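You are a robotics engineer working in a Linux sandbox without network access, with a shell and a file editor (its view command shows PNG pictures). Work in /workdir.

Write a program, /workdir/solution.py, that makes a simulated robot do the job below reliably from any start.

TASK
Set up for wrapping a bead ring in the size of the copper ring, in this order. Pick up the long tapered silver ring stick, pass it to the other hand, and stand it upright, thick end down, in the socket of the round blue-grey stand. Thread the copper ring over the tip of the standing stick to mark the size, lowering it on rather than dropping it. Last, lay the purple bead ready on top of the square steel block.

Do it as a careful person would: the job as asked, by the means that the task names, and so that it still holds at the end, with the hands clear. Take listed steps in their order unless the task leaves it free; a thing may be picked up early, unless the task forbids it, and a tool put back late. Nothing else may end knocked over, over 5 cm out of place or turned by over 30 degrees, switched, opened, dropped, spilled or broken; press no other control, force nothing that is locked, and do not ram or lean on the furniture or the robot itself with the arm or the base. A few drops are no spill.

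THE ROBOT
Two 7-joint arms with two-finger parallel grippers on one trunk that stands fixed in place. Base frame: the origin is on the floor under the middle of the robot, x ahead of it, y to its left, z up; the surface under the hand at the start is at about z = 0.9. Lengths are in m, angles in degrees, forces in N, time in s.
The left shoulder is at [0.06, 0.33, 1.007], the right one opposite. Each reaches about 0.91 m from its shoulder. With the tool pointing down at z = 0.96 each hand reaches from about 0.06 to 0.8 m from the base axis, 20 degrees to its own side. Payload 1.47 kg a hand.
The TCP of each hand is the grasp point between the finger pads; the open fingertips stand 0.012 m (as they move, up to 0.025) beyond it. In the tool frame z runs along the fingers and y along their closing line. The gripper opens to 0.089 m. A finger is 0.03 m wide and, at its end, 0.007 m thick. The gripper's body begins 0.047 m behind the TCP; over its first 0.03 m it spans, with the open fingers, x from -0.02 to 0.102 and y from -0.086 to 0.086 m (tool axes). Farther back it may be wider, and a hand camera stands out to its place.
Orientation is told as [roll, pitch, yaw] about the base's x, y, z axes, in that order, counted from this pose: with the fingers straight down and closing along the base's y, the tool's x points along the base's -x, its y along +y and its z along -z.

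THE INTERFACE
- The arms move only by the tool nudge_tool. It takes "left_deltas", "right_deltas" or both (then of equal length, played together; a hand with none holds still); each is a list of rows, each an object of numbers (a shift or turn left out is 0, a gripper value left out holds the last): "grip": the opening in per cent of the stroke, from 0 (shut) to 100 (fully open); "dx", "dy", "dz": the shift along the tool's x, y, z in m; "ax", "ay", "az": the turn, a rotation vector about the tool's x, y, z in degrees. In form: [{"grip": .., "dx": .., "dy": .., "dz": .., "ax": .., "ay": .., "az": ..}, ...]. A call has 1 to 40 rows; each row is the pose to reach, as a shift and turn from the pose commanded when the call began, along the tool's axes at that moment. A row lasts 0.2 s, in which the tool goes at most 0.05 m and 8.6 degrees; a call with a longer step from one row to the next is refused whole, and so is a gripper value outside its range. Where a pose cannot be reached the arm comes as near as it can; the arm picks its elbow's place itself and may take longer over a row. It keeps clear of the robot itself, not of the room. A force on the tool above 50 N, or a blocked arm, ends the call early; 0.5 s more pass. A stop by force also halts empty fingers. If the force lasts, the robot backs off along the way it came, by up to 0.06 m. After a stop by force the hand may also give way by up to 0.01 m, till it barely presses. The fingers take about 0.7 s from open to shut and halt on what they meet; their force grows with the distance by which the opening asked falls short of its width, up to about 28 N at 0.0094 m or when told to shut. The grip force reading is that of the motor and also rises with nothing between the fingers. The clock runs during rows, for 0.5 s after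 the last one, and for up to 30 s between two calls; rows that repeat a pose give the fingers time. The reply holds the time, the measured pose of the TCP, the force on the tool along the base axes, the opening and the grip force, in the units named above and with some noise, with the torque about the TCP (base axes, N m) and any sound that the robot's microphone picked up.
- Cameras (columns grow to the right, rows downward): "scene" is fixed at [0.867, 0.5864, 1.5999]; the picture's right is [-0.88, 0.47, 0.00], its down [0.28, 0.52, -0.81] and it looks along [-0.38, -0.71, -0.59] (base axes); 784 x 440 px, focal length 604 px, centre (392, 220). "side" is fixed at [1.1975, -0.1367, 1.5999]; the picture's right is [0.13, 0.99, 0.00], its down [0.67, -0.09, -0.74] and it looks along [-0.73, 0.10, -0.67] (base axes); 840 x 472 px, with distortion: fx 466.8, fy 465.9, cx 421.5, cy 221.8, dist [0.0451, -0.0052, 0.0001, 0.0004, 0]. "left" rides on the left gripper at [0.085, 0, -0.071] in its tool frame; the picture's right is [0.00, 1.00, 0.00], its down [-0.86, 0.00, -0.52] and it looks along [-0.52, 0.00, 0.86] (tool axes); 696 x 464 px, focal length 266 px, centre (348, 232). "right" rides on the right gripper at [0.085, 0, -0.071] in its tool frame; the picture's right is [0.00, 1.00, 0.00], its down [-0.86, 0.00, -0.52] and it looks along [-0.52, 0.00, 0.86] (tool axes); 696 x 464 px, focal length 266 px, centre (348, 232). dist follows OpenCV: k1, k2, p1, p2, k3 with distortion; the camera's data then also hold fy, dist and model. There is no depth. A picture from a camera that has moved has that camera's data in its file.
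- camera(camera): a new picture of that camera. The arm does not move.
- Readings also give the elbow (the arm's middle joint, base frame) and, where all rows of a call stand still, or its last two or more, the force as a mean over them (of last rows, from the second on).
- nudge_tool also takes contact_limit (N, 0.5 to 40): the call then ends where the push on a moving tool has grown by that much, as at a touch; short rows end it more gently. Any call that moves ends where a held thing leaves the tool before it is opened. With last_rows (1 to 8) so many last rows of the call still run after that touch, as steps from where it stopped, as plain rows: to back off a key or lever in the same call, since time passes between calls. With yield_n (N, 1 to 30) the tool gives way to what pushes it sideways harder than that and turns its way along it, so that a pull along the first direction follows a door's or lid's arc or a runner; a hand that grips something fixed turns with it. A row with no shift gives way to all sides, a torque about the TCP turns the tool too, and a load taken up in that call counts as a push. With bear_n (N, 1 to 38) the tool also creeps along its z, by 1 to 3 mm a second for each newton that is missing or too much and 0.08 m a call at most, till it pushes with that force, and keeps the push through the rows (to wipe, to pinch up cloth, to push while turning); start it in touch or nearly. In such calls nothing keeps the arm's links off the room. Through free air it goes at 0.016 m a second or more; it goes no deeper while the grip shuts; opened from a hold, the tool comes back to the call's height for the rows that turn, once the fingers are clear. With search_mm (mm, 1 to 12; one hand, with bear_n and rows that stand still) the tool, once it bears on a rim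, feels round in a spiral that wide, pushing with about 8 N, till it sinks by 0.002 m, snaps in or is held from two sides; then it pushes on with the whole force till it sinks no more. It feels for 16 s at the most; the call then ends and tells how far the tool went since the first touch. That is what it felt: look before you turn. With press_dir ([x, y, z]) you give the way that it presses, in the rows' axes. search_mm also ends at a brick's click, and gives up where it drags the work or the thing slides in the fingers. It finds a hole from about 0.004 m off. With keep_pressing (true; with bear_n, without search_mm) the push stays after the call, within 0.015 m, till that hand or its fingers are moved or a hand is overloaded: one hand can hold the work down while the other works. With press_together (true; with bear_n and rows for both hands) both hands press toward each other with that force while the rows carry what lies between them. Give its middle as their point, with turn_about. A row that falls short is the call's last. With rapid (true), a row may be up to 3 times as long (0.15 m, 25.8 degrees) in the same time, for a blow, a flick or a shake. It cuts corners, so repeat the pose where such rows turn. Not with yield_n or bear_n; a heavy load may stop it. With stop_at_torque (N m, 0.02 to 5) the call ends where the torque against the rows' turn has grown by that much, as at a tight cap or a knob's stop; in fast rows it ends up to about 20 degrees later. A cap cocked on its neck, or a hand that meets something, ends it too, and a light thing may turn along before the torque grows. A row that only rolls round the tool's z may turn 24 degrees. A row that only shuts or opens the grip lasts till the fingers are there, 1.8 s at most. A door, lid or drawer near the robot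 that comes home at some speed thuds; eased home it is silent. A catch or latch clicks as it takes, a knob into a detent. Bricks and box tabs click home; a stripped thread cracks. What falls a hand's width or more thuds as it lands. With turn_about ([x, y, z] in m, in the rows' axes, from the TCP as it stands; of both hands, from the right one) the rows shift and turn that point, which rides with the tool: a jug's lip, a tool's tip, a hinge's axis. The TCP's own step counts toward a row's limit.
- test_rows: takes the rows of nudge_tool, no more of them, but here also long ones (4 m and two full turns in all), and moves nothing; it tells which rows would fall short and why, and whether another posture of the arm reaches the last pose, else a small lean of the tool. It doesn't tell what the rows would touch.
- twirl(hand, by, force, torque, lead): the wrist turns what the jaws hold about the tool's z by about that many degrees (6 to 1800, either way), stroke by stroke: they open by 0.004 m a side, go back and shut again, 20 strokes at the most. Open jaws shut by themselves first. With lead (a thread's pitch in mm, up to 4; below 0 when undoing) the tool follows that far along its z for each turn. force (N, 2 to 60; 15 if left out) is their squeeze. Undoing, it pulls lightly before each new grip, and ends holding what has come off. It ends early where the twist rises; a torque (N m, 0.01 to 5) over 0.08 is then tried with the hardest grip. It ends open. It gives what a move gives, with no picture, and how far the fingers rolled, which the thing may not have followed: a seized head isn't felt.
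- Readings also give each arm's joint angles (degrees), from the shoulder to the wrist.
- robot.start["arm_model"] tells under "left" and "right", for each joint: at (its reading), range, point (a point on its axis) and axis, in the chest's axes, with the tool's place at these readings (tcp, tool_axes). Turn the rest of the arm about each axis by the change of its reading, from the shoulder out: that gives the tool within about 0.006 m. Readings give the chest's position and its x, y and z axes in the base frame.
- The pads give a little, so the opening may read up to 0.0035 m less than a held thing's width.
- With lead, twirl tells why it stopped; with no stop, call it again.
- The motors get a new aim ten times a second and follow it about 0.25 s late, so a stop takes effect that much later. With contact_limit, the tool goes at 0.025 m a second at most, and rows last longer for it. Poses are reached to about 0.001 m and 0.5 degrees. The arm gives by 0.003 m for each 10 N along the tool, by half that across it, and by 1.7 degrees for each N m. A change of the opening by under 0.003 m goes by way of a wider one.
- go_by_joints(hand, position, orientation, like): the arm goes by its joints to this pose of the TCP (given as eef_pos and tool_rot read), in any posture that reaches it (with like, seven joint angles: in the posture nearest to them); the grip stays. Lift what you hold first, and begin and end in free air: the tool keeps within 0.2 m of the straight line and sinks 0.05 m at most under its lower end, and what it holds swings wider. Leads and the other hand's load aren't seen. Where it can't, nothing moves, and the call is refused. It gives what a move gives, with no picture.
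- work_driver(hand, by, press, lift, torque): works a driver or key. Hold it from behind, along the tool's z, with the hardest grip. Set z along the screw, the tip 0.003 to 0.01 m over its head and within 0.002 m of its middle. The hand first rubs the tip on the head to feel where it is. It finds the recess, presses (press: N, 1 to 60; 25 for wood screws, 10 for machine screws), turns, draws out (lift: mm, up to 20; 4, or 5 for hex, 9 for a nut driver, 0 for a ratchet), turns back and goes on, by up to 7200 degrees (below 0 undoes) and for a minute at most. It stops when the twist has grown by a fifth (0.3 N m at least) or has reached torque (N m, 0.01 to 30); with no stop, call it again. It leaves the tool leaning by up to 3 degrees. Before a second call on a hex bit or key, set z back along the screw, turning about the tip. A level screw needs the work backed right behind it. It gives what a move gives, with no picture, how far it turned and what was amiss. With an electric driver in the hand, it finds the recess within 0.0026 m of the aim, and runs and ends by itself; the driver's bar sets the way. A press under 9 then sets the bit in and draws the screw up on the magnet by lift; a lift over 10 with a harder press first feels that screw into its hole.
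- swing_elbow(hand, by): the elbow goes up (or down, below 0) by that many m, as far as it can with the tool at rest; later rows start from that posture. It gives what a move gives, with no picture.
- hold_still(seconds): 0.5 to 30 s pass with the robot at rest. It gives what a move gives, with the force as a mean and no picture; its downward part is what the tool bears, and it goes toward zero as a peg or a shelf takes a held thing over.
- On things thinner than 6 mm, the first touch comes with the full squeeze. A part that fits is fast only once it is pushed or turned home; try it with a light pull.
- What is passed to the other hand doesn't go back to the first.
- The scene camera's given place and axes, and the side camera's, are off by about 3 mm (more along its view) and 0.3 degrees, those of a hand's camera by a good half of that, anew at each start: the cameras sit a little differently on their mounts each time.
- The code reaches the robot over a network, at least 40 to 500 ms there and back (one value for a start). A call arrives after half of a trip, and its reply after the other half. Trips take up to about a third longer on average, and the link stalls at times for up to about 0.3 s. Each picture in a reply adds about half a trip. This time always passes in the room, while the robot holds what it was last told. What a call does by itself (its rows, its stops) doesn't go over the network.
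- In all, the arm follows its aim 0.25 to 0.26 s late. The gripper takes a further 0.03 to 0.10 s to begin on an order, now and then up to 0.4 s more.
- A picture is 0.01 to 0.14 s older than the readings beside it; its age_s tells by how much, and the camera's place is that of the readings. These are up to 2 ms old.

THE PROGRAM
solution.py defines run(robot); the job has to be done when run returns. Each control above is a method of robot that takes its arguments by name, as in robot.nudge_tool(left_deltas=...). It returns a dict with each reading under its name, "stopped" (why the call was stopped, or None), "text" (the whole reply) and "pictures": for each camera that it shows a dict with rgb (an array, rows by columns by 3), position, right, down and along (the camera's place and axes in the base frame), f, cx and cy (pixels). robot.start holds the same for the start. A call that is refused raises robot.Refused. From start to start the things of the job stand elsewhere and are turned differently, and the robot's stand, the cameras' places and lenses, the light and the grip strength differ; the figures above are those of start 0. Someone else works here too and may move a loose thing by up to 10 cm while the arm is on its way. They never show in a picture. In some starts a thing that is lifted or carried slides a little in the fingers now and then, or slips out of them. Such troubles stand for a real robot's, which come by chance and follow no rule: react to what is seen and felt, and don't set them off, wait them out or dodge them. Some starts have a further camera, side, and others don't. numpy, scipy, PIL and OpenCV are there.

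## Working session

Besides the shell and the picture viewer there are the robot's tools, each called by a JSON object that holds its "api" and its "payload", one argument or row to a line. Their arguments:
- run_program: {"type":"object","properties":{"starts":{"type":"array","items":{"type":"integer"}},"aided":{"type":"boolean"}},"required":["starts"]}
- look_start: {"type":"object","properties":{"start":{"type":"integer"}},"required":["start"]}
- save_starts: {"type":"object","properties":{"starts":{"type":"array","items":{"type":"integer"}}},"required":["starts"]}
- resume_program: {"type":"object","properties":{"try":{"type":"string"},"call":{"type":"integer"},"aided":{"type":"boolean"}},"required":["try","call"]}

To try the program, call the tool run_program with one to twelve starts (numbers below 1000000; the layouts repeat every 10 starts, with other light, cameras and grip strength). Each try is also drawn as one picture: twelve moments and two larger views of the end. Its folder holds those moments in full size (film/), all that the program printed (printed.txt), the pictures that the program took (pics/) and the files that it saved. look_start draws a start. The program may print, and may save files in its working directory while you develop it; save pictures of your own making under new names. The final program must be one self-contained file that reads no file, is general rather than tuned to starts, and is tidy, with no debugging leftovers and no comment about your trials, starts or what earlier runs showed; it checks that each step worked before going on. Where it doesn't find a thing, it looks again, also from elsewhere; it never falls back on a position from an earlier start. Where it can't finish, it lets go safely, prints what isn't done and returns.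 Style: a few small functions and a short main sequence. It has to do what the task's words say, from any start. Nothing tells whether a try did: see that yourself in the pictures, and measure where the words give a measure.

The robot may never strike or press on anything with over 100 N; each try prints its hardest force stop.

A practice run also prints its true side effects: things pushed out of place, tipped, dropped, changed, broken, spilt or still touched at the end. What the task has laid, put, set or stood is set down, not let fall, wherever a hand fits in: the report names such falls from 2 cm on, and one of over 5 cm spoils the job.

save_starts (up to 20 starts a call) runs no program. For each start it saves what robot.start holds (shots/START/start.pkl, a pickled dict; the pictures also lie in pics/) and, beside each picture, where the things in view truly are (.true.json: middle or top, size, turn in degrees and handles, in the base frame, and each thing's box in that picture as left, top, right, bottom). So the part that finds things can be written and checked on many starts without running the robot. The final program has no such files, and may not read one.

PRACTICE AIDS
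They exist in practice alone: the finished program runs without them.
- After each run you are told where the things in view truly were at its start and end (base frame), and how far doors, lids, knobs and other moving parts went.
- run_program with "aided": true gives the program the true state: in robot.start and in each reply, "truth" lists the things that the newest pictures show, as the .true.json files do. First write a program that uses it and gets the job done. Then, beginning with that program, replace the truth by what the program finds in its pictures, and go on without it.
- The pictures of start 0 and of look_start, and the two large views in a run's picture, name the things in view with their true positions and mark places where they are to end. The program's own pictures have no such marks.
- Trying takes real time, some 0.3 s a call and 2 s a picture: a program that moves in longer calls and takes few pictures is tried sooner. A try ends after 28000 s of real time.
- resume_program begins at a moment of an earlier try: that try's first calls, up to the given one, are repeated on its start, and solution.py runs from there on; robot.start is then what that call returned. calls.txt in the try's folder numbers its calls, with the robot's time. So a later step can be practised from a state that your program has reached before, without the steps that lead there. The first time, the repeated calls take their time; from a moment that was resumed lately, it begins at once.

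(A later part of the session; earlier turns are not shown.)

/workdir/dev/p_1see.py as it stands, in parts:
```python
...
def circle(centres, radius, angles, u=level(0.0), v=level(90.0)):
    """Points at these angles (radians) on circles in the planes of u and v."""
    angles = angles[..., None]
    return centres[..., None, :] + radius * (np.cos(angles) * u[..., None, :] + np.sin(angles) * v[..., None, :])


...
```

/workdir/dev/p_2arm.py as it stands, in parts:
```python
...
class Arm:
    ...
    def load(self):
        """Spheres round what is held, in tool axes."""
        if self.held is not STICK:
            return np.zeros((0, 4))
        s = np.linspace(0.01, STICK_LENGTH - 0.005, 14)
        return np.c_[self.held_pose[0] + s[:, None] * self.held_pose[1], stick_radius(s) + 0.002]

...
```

{"api": "run_program", "payload": {
  "starts": [160950,262061,363172,464283,565394,666405,767516,868627,969738,170849,271957,373063]
}}

```text
start 160950: the program ran to its end; ended at 285 s after 118 calls; force stops 0; side effects: none; picture: runs/031_start160950/film.png
truly, at the start (base frame, m): ring stick middle [0.737, -0.086, 0.91], turned 90.0 degrees; ring stick stand socket top [0.35, 0.08, 0.912], turned -90.0 degrees; copper ring middle [0.362, 0.162, 0.903], turned -112.0 degrees; amethyst bead middle [0.206, -0.213, 0.903], turned -151.0 degrees; steel bench block top [0.586, -0.002, 0.919], turned 5.0 degrees; ring stick stand middle [0.35, 0.08, 0.93], turned -90.0 degrees; jade bead middle [0.42, -0.17, 0.903], turned -90.0 degrees; steel bench block middle [0.586, -0.002, 0.909], turned 13.0 degrees
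truly, at the end (base frame, m): ring stick middle [0.352, 0.078, 1.057], turned -95.0 degrees; ring stick stand socket top [0.352, 0.078, 0.912], turned -89.0 degrees; copper ring middle [0.352, 0.078, 1.067], turned -104.0 degrees; amethyst bead middle [0.586, -0.001, 0.922], turned -90.0 degrees; steel bench block top [0.586, -0.002, 0.919], turned 5.0 degrees
truly, parts that move: green ring box lid turns from 0 (shut) to 95 (open) degrees: -0 at the start, -0 to -0 on the way, -0 at the end; wire nippers handle turns from 20 (shut) to 0 (open) degrees: 20 at the start, 20 to 20 on the way, 20 at the end; chain-nose pliers handle turns from 34 (shut) to 0 (open) degrees: 34 at the start, 34 to 34 on the way, 34 at the end

start 262061: the program ran to its end; ended at 304 s after 121 calls; force stops 0; side effects: none; picture: runs/031_start262061/film.png
truly, at the start (base frame, m): ring stick middle [0.787, -0.236, 0.91], turned 90.0 degrees; ring stick stand socket top [0.4, -0.07, 0.912], turned -90.0 degrees; copper ring middle [0.454, 0.058, 0.903], turned 124.0 degrees; amethyst bead middle [0.417, -0.375, 0.903], turned -11.0 degrees; steel bench block top [0.711, -0.11, 0.919], turned -77.0 degrees; ring stick stand middle [0.4, -0.07, 0.93], turned -90.0 degrees; jade bead middle [0.47, -0.32, 0.903], turned -90.0 degrees
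truly, at the end (base frame, m): ring stick middle [0.402, -0.071, 1.057], turned -64.0 degrees; ring stick stand socket top [0.402, -0.071, 0.912], turned -89.0 degrees; copper ring middle [0.402, -0.071, 1.069], turned 155.0 degrees; amethyst bead middle [0.709, -0.11, 0.922], turned -131.0 degrees; steel bench block top [0.711, -0.11, 0.919], turned -77.0 degrees
truly, parts that move: green ring box lid turns from 0 (shut) to 95 (open) degrees: -0 at the start, -0 to -0 on the way, -0 at the end; wire nippers handle turns from 20 (shut) to 0 (open) degrees: 20 at the start, 20 to 20 on the way, 20 at the end; chain-nose pliers handle turns from 34 (shut) to 0 (open) degrees: 34 at the start, 34 to 34 on the way, 34 at the end

start 363172: the program ran to its end; ended at 311 s after 124 calls; force stops 0; side effects: none; picture: runs/031_start363172/film.png
truly, at the start (base frame, m): ring stick middle [0.737, -0.086, 0.91], turned 90.0 degrees; ring stick stand socket top [0.35, 0.08, 0.912], turned -90.0 degrees; copper ring middle [0.289, 0.252, 0.903], turned 166.0 degrees; amethyst bead middle [0.272, -0.245, 0.903], turned 155.0 degrees; steel bench block top [0.534, -0.078, 0.919], turned -40.0 degrees; ring stick stand middle [0.35, 0.08, 0.93], turned -90.0 degrees; jade bead middle [0.42, -0.17, 0.903], turned -90.0 degrees; steel bench block middle [0.534, -0.078, 0.909], turned -32.0 degrees
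truly, at the end (base frame, m): ring stick middle [0.351, 0.079, 1.057], turned -82.0 degrees; ring stick stand socket top [0.351, 0.08, 0.912], turned -90.0 degrees; copper ring middle [0.351, 0.08, 1.066], turned -105.0 degrees; amethyst bead middle [0.534, -0.078, 0.922], turned 140.0 degrees; steel bench block top [0.534, -0.078, 0.919], turned -40.0 degrees
truly, parts that move: green ring box lid turns from 0 (shut) to 95 (open) degrees: -0 at the start, -0 to -0 on the way, -0 at the end; wire nippers handle turns from 20 (shut) to 0 (open) degrees: 20 at the start, 20 to 20 on the way, 20 at the end; chain-nose pliers handle turns from 34 (shut) to 0 (open) degrees: 34 at the start, 34 to 34 on the way, 34 at the end

start 464283: the program ran to its end; ended at 328 s after 120 calls; force stops 0; side effects: none; picture: runs/031_start464283/film.png
truly, at the start (base frame, m): ring stick middle [0.787, 0.264, 0.91], turned 90.0 degrees; ring stick stand socket top [0.4, 0.43, 0.912], turned -90.0 degrees; copper ring middle [0.477, 0.375, 0.903], turned 62.0 degrees; amethyst bead middle [0.439, 0.223, 0.903], turned 49.0 degrees; steel bench block top [0.612, 0.072, 0.919], turned -132.0 degrees; jade bead middle [0.47, 0.18, 0.903], turned -90.0 degrees; ring stick stand middle [0.4, 0.43, 0.93], turned -90.0 degrees; steel bench block middle [0.612, 0.072, 0.909], turned -124.0 degrees
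truly, at the end (base frame, m): ring stick middle [0.4, 0.429, 1.057], turned -159.0 degrees; ring stick stand socket top [0.4, 0.429, 0.912], turned -90.0 degrees; copper ring middle [0.4, 0.429, 1.067], turned -162.0 degrees; amethyst bead middle [0.61, 0.074, 0.922], turned 50.0 degrees; steel bench block top [0.612, 0.072, 0.919], turned -132.0 degrees; ring stick stand middle [0.4, 0.429, 0.93], turned -90.0 degrees
truly, parts that move: chain-nose pliers handle turns from 34 (shut) to 0 (open) degrees: 34 at the start, 34 to 34 on the way, 34 at the end; wire nippers handle turns from 20 (shut) to 0 (open) degrees: 20 at the start, 20 to 20 on the way, 20 at the end

start 565394: the program ran to its end; ended at 305 s after 121 calls; force stops 0; side effects: none; picture: runs/031_start565394/film.png
truly, at the start (base frame, m): ring stick middle [0.787, -0.136, 0.91], turned 90.0 degrees; ring stick stand socket top [0.4, 0.03, 0.912], turned -90.0 degrees; copper ring middle [0.29, 0.192, 0.903], turned 49.0 degrees; amethyst bead middle [0.486, 0.036, 0.903], turned -116.0 degrees; steel bench block top [0.52, -0.04, 0.919], turned 98.0 degrees; jade bead middle [0.47, -0.22, 0.903], turned -90.0 degrees; ring stick stand middle [0.4, 0.03, 0.93], turned -90.0 degrees; steel bench block middle [0.52, -0.04, 0.909], turned 106.0 degrees
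truly, at the end (base frame, m): ring stick middle [0.401, 0.031, 1.057], turned -37.0 degrees; ring stick stand socket top [0.401, 0.031, 0.912], turned -90.0 degrees; copper ring middle [0.401, 0.031, 1.066], turned -135.0 degrees; amethyst bead middle [0.519, -0.038, 0.922], turned -114.0 degrees; steel bench block top [0.52, -0.04, 0.919], turned 98.0 degrees
truly, parts that move: green ring box lid turns from 0 (shut) to 95 (open) degrees: -0 at the start, -0 to -0 on the way, -0 at the end; wire nippers handle turns from 20 (shut) to 0 (open) degrees: 20 at the start, 20 to 20 on the way, 20 at the end; chain-nose pliers handle turns from 34 (shut) to 0 (open) degrees: 34 at the start, 34 to 34 on the way, 34 at the end

start 666405: the program ran to its end; ended at 291 s after 119 calls; force stops 0; side effects: none; picture: runs/031_start666405/film.png
truly, at the start (base frame, m): ring stick middle [0.737, -0.086, 0.91], turned 90.0 degrees; ring stick stand socket top [0.35, 0.08, 0.912], turned -90.0 degrees; copper ring middle [0.305, 0.24, 0.903], turned -123.0 degrees; amethyst bead middle [0.202, -0.151, 0.903], turned -113.0 degrees; steel bench block top [0.619, 0.124, 0.919], turned 119.0 degrees; jade bead middle [0.42, -0.17, 0.903], turned -90.0 degrees; ring stick stand middle [0.35, 0.08, 0.93], turned -90.0 degrees; steel bench block middle [0.619, 0.124, 0.909], turned 127.0 degrees
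truly, at the end (base frame, m): ring stick middle [0.351, 0.079, 1.057], turned -98.0 degrees; ring stick stand socket top [0.351, 0.079, 0.912], turned -89.0 degrees; copper ring middle [0.351, 0.079, 1.067], turned -32.0 degrees; amethyst bead middle [0.618, 0.125, 0.922], turned -54.0 degrees; steel bench block top [0.619, 0.124, 0.919], turned 119.0 degrees
truly, parts that move: green ring box lid turns from 0 (shut) to 95 (open) degrees: -0 at the start, -0 to -0 on the way, -0 at the end; wire nippers handle turns from 20 (shut) to 0 (open) degrees: 20 at the start, 20 to 20 on the way, 20 at the end; chain-nose pliers handle turns from 34 (shut) to 0 (open) degrees: 34 at the start, 34 to 34 on the way, 34 at the end

start 767516: the program ran to its end; ended at 322 s after 126 calls; force stops 0; side effects: none; picture: runs/031_start767516/film.png
truly, at the start (base frame, m): ring stick middle [0.737, -0.086, 0.91], turned 90.0 degrees; ring stick stand socket top [0.35, 0.08, 0.912], turned -90.0 degrees; copper ring middle [0.4, 0.234, 0.903], turned -14.0 degrees; amethyst bead middle [0.263, 0.05, 0.903], turned 36.0 degrees; steel bench block top [0.496, -0.239, 0.919], turned -51.0 degrees; jade bead middle [0.42, -0.17, 0.903], turned -90.0 degrees; ring stick stand middle [0.35, 0.08, 0.93], turned -90.0 degrees; steel bench block middle [0.496, -0.239, 0.909], turned -43.0 degrees
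truly, at the end (base frame, m): ring stick middle [0.352, 0.081, 1.057], turned -81.0 degrees; ring stick stand socket top [0.352, 0.081, 0.912], turned -90.0 degrees; copper ring middle [0.352, 0.081, 1.068], turned 98.0 degrees; amethyst bead middle [0.495, -0.239, 0.922], turned -39.0 degrees; steel bench block top [0.496, -0.239, 0.919], turned -51.0 degrees
truly, parts that move: green ring box lid turns from 0 (shut) to 95 (open) degrees: -0 at the start, -0 to -0 on the way, -0 at the end; wire nippers handle turns from 20 (shut) to 0 (open) degrees: 20 at the start, 20 to 20 on the way, 20 at the end; chain-nose pliers handle turns from 34 (shut) to 0 (open) degrees: 34 at the start, 34 to 34 on the way, 34 at the end

start 868627: the program ran to its end; ended at 304 s after 124 calls; force stops 0; side effects: none; picture: runs/031_start868627/film.png
truly, at the start (base frame, m): ring stick middle [0.787, -0.236, 0.91], turned 90.0 degrees; ring stick stand socket top [0.4, -0.07, 0.912], turned -90.0 degrees; copper ring middle [0.259, -0.099, 0.903], turned 153.0 degrees; amethyst bead middle [0.369, -0.165, 0.903], turned 146.0 degrees; steel bench block top [0.581, -0.174, 0.919], turned -163.0 degrees; ring stick stand middle [0.4, -0.07, 0.93], turned -90.0 degrees; jade bead middle [0.47, -0.32, 0.903], turned -90.0 degrees; steel bench block middle [0.581, -0.174, 0.909], turned -155.0 degrees
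truly, at the end (base frame, m): ring stick middle [0.402, -0.069, 1.057], turned -69.0 degrees; ring stick stand socket top [0.402, -0.069, 0.912], turned -90.0 degrees; copper ring middle [0.402, -0.069, 1.067], turned 106.0 degrees; amethyst bead middle [0.582, -0.175, 0.922], turned 128.0 degrees; steel bench block top [0.581, -0.174, 0.919], turned -163.0 degrees
truly, parts that move: green ring box lid turns from 0 (shut) to 95 (open) degrees: -0 at the start, -0 to -0 on the way, -0 at the end; wire nippers handle turns from 20 (shut) to 0 (open) degrees: 20 at the start, 20 to 20 on the way, 20 at the end; chain-nose pliers handle turns from 34 (shut) to 0 (open) degrees: 34 at the start, 34 to 34 on the way, 34 at the end

start 969738: the program ran to its end; ended at 293 s after 114 calls; force stops 0; side effects: none; picture: runs/031_start969738/film.png
truly, at the start (base frame, m): ring stick middle [0.737, -0.086, 0.91], turned 90.0 degrees; ring stick stand socket top [0.35, 0.08, 0.912], turned -90.0 degrees; copper ring middle [0.378, 0.192, 0.903], turned 155.0 degrees; amethyst bead middle [0.212, -0.161, 0.903], turned 116.0 degrees; steel bench block top [0.493, -0.223, 0.919], turned -33.0 degrees; jade bead middle [0.42, -0.17, 0.903], turned -90.0 degrees; ring stick stand middle [0.35, 0.08, 0.93], turned -90.0 degrees; steel bench block middle [0.493, -0.223, 0.909], turned -25.0 degrees
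truly, at the end (base frame, m): ring stick middle [0.352, 0.079, 1.057], turned -81.0 degrees; ring stick stand socket top [0.352, 0.079, 0.912], turned -88.0 degrees; copper ring middle [0.352, 0.079, 1.067], turned -115.0 degrees; amethyst bead middle [0.494, -0.225, 0.922], turned 64.0 degrees; steel bench block top [0.493, -0.223, 0.919], turned -33.0 degrees
truly, parts that move: green ring box lid turns from 0 (shut) to 95 (open) degrees: -0 at the start, -0 to -0 on the way, -0 at the end; wire nippers handle turns from 20 (shut) to 0 (open) degrees: 20 at the start, 20 to 20 on the way, 20 at the end; chain-nose pliers handle turns from 34 (shut) to 0 (open) degrees: 34 at the start, 34 to 34 on the way, 34 at the end

start 170849: the program ran to its end; ended at 288 s after 116 calls; force stops 0; side effects: none; picture: runs/031_start170849/film.png
truly, at the start (base frame, m): ring stick middle [0.787, -0.236, 0.91], turned 90.0 degrees; ring stick stand socket top [0.4, -0.07, 0.912], turned -90.0 degrees; copper ring middle [0.41, 0.218, 0.903], turned -128.0 degrees; amethyst bead middle [0.442, -0.434, 0.903], turned -145.0 degrees; steel bench block top [0.504, -0.067, 0.919], turned -2.0 degrees; ring stick stand middle [0.4, -0.07, 0.93], turned -90.0 degrees; jade bead middle [0.47, -0.32, 0.903], turned -90.0 degrees; steel bench block middle [0.504, -0.067, 0.909], turned 6.0 degrees
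truly, at the end (base frame, m): ring stick middle [0.402, -0.07, 1.057], turned -68.0 degrees; ring stick stand socket top [0.402, -0.07, 0.912], turned -90.0 degrees; copper ring middle [0.402, -0.07, 1.068], turned -83.0 degrees; amethyst bead middle [0.504, -0.066, 0.922], turned -85.0 degrees; steel bench block top [0.504, -0.067, 0.919], turned -2.0 degrees
truly, parts that move: green ring box lid turns from 0 (shut) to 95 (open) degrees: -0 at the start, -0 to -0 on the way, -0 at the end; wire nippers handle turns from 20 (shut) to 0 (open) degrees: 20 at the start, 20 to 20 on the way, 20 at the end; chain-nose pliers handle turns from 34 (shut) to 0 (open) degrees: 34 at the start, 34 to 34 on the way, 34 at the end; rings drawer slides from 0 (shut) to 340 (open) mm: 0 at the start, 0 to 0 on the way, 0 at the end; pliers drawer slides from 0 (shut) to 340 (open) mm: 0 at the start, 0 to 0 on the way, 0 at the end; wire drawer slides from 0 (shut) to 340 (open) mm: 0 at the start, 0 to 0 on the way, 0 at the end

start 271957: the program ran to its end; ended at 299 s after 119 calls; force stops 0; side effects: none; picture: runs/031_start271957/film.png
truly, at the start (base frame, m): ring stick middle [0.787, -0.236, 0.91], turned 90.0 degrees; ring stick stand socket top [0.4, -0.07, 0.912], turned -90.0 degrees; copper ring middle [0.259, -0.099, 0.903], turned 152.0 degrees; amethyst bead middle [0.369, -0.165, 0.903], turned 146.0 degrees; steel bench block top [0.581, -0.174, 0.919], turned -163.0 degrees; ring stick stand middle [0.4, -0.07, 0.93], turned -90.0 degrees; jade bead middle [0.47, -0.32, 0.903], turned -90.0 degrees; steel bench block middle [0.581, -0.174, 0.909], turned -155.0 degrees; brass wire spool middle [0.802, 0.17, 0.911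], turned -90.0 degrees; wrapped bead ring middle [0.755, 0.287, 0.904], turned -90.0 degrees
truly, at the end (base frame, m): ring stick middle [0.401, -0.07, 1.057], turned -82.0 degrees; ring stick stand socket top [0.401, -0.07, 0.912], turned -89.0 degrees; copper ring middle [0.401, -0.07, 1.067], turned 102.0 degrees; amethyst bead middle [0.583, -0.174, 0.922], turned 127.0 degrees; steel bench block top [0.581, -0.174, 0.919], turned -163.0 degrees
truly, parts that move: green ring box lid turns from 0 (shut) to 95 (open) degrees: -0 at the start, -0 to -0 on the way, -0 at the end; wire nippers handle turns from 20 (shut) to 0 (open) degrees: 20 at the start, 20 to 20 on the way, 20 at the end; chain-nose pliers handle turns from 34 (shut) to 0 (open) degrees: 34 at the start, 34 to 34 on the way, 34 at the end

start 373063: the program ran to its end; ended at 322 s after 121 calls; force stops 0; side effects: none; picture: runs/031_start373063/film.png
truly, at the start (base frame, m): ring stick middle [0.787, 0.264, 0.91], turned 90.0 degrees; ring stick stand socket top [0.4, 0.43, 0.912], turned -90.0 degrees; copper ring middle [0.477, 0.375, 0.903], turned 62.0 degrees; amethyst bead middle [0.439, 0.223, 0.903], turned 49.0 degrees; steel bench block top [0.612, 0.072, 0.919], turned -132.0 degrees; ring stick stand middle [0.4, 0.43, 0.93], turned -90.0 degrees; jade bead middle [0.47, 0.18, 0.903], turned -90.0 degrees; steel bench block middle [0.612, 0.072, 0.909], turned -124.0 degrees
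truly, at the end (base frame, m): ring stick middle [0.401, 0.43, 1.057], turned -113.0 degrees; ring stick stand socket top [0.401, 0.43, 0.912], turned -90.0 degrees; copper ring middle [0.401, 0.43, 1.067], turned -178.0 degrees; amethyst bead middle [0.613, 0.074, 0.922], turned 49.0 degrees; steel bench block top [0.612, 0.072, 0.919], turned -132.0 degrees; ring stick stand middle [0.401, 0.43, 0.93], turned -90.0 degrees
truly, parts that move: chain-nose pliers handle turns from 34 (shut) to 0 (open) degrees: 34 at the start, 34 to 34 on the way, 34 at the end; wire nippers handle turns from 20 (shut) to 0 (open) degrees: 20 at the start, 20 to 20 on the way, 20 at the end
```

```bash
cd /workdir/runs; cat 031_*/printed.txt | wc -c; cmp ../solution.py 031_start373063/solution.py && echo same; grep -cE "open\(|pickle|truth" ../solution.py; python3 - <<'E'
import glob,cv2,numpy as np
t=[cv2.resize(cv2.imread(sorted(glob.glob(r+'/film/*.png'))[-1]),(560,350)) for r in sorted(glob.glob('031_*'))]
cv2.imwrite('/workdir/dev/a.png',np.vstack([np.hstack(t[i:i+3]) for i in range(0,12,3)]))
E
```

```text
0
same
0
```

View /workdir/dev/a.png

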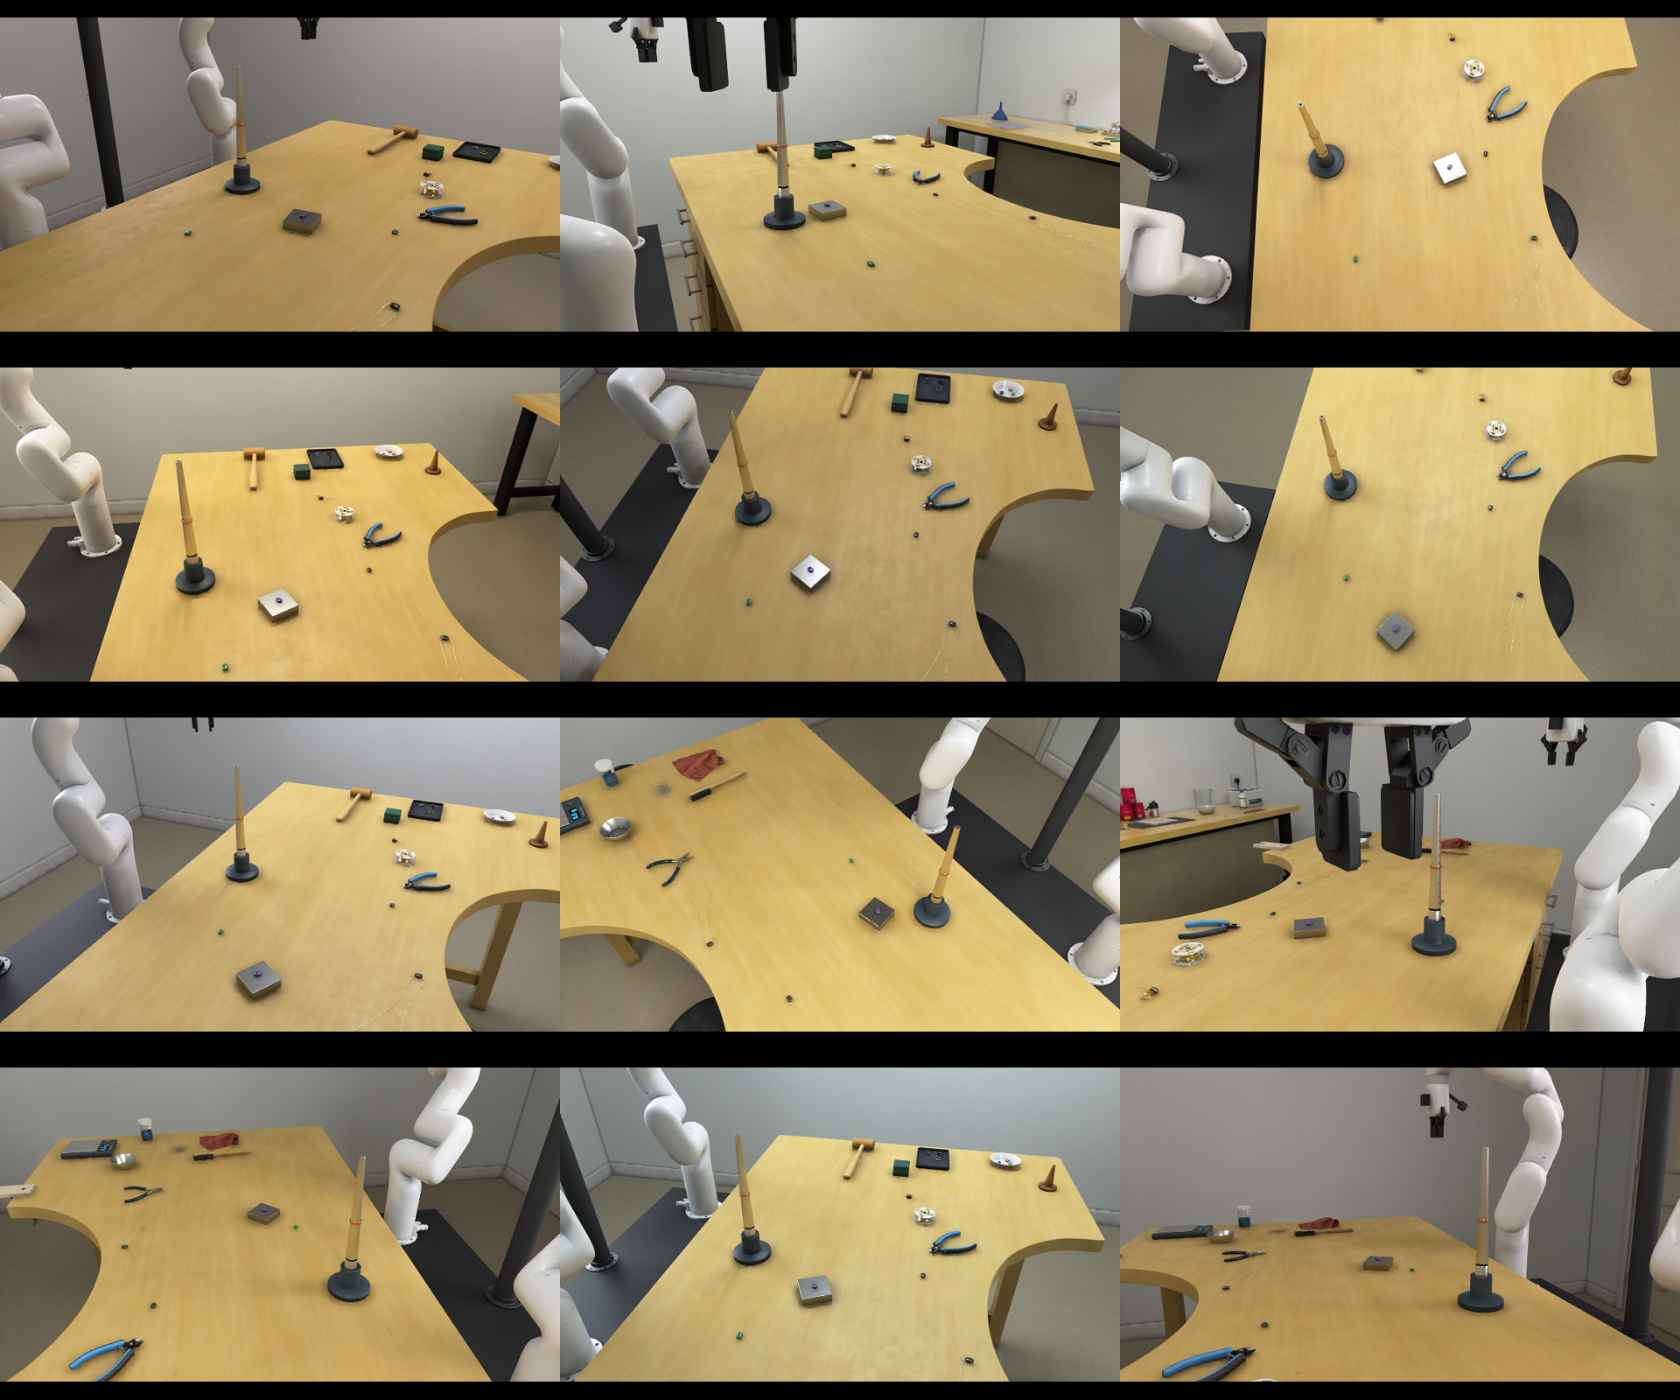

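```bash
cd /workdir/runs; python3 - <<'E'
import json,glob,cv2,numpy as np
rows=[]
for r in sorted(glob.glob('0[23]*_start*')):
    for cam in ('scene','side'):
        f=f'{r}/pics/000_{cam}.json'
        try: p=np.array(json.load(open(f))['position'])
        except Exception: continue
        rows.append((min(np.linalg.norm(p-[.2,s*.62,1.25]) for s in (1,-1)),r,cam,p))
rows.sort(key=lambda x:x[0])
for x in rows[:6]: print('%.2f'%x[0],*x[1:])
tiles=[]
for _,r,cam,p in rows[:8]:
    for f in sorted(glob.glob(f'{r}/pics/*.json')):
        d=json.load(open(f)); v=p-d['position']; z=v@d['along']
        if z>.15:
            u,w=d['cx']+d['f']*(v@d['right'])/z,d['cy']+d['f']*(v@d['down'])/z
            if 20<u<2*d['cx']-20 and 20<w<2*d['cy']-20 and len(tiles)<3:
                im=cv2.imread(f[:-4]+'png'); cv2.circle(im,(int(u),int(w)),22,(0,0,255),1); tiles.append(cv2.resize(im,(560,360))); print(f,round(z,2)); break
if tiles: cv2.imwrite('/workdir/dev/a.png',np.hstack(tiles))
print(len(tiles))
E
```

```text
0.17 025_start4000 scene [0.1123 0.762  1.2307]
0.18 025_start4005 scene [ 0.2374 -0.7868  1.3017]
0.24 031_start666405 scene [0.0909 0.8268 1.2867]
0.24 025_start4002 scene [ 0.2856 -0.8464  1.227 ]
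0.24 022_start200 scene [0.3336 0.8184 1.3002]
0.26 028_start130120 scene [0.1799 0.6921 1.4978]
025_start4000/pics/113_right.json 0.69
025_start4005/pics/070_left.json 0.99
031_start666405/pics/069_right.json 0.78
3
```

View /workdir/dev/a.png

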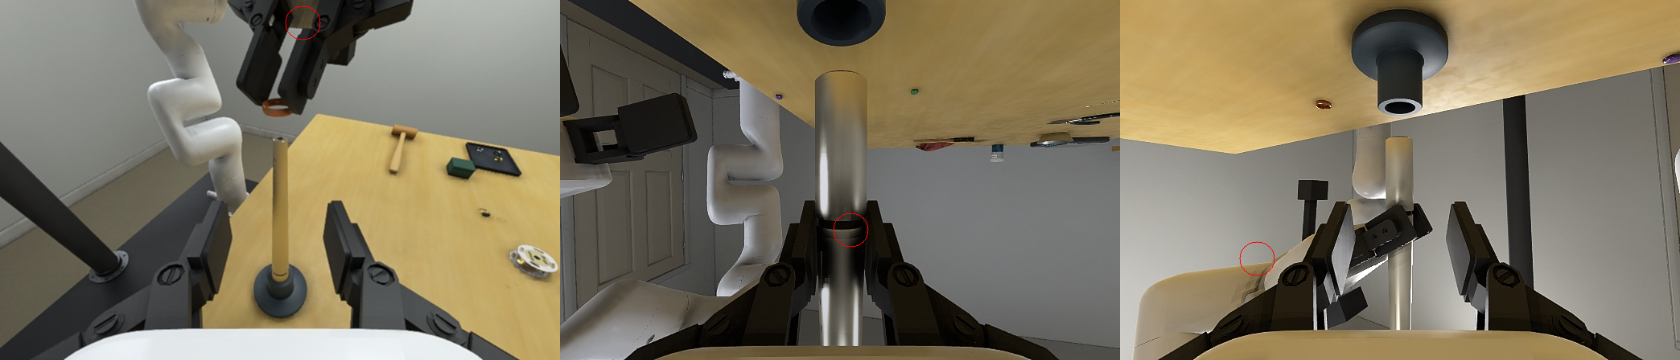

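```bash
cd /workdir && ls -la solution.py && wc -l solution.py && python3 -m py_compile solution.py && echo compiles; grep -nE "open\(|pickle|imwrite|imread|np\.load|np\.save|truth|DEBUG" solution.py; ls; for f in $(find . -name 'solution.py' -not -path './solution.py' | sort | tail -14); do cmp -s $f solution.py && echo "same $f" || echo "differs $f"; done
```

```text
-rw-r--r-- 1 agent agent 55700 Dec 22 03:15 solution.py
1073 solution.py
compiles
__pycache__
dev
pics
runs
shots
solution.py
start0
differs ./runs/029_start948518/solution.py
differs ./runs/030_start847407/solution.py
same ./runs/031_start160950/solution.py
same ./runs/031_start170849/solution.py
same ./runs/031_start262061/solution.py
same ./runs/031_start271957/solution.py
same ./runs/031_start363172/solution.py
same ./runs/031_start373063/solution.py
same ./runs/031_start464283/solution.py
same ./runs/031_start565394/solution.py
same ./runs/031_start666405/solution.py
same ./runs/031_start767516/solution.py
same ./runs/031_start868627/solution.py
same ./runs/031_start969738/solution.py
```

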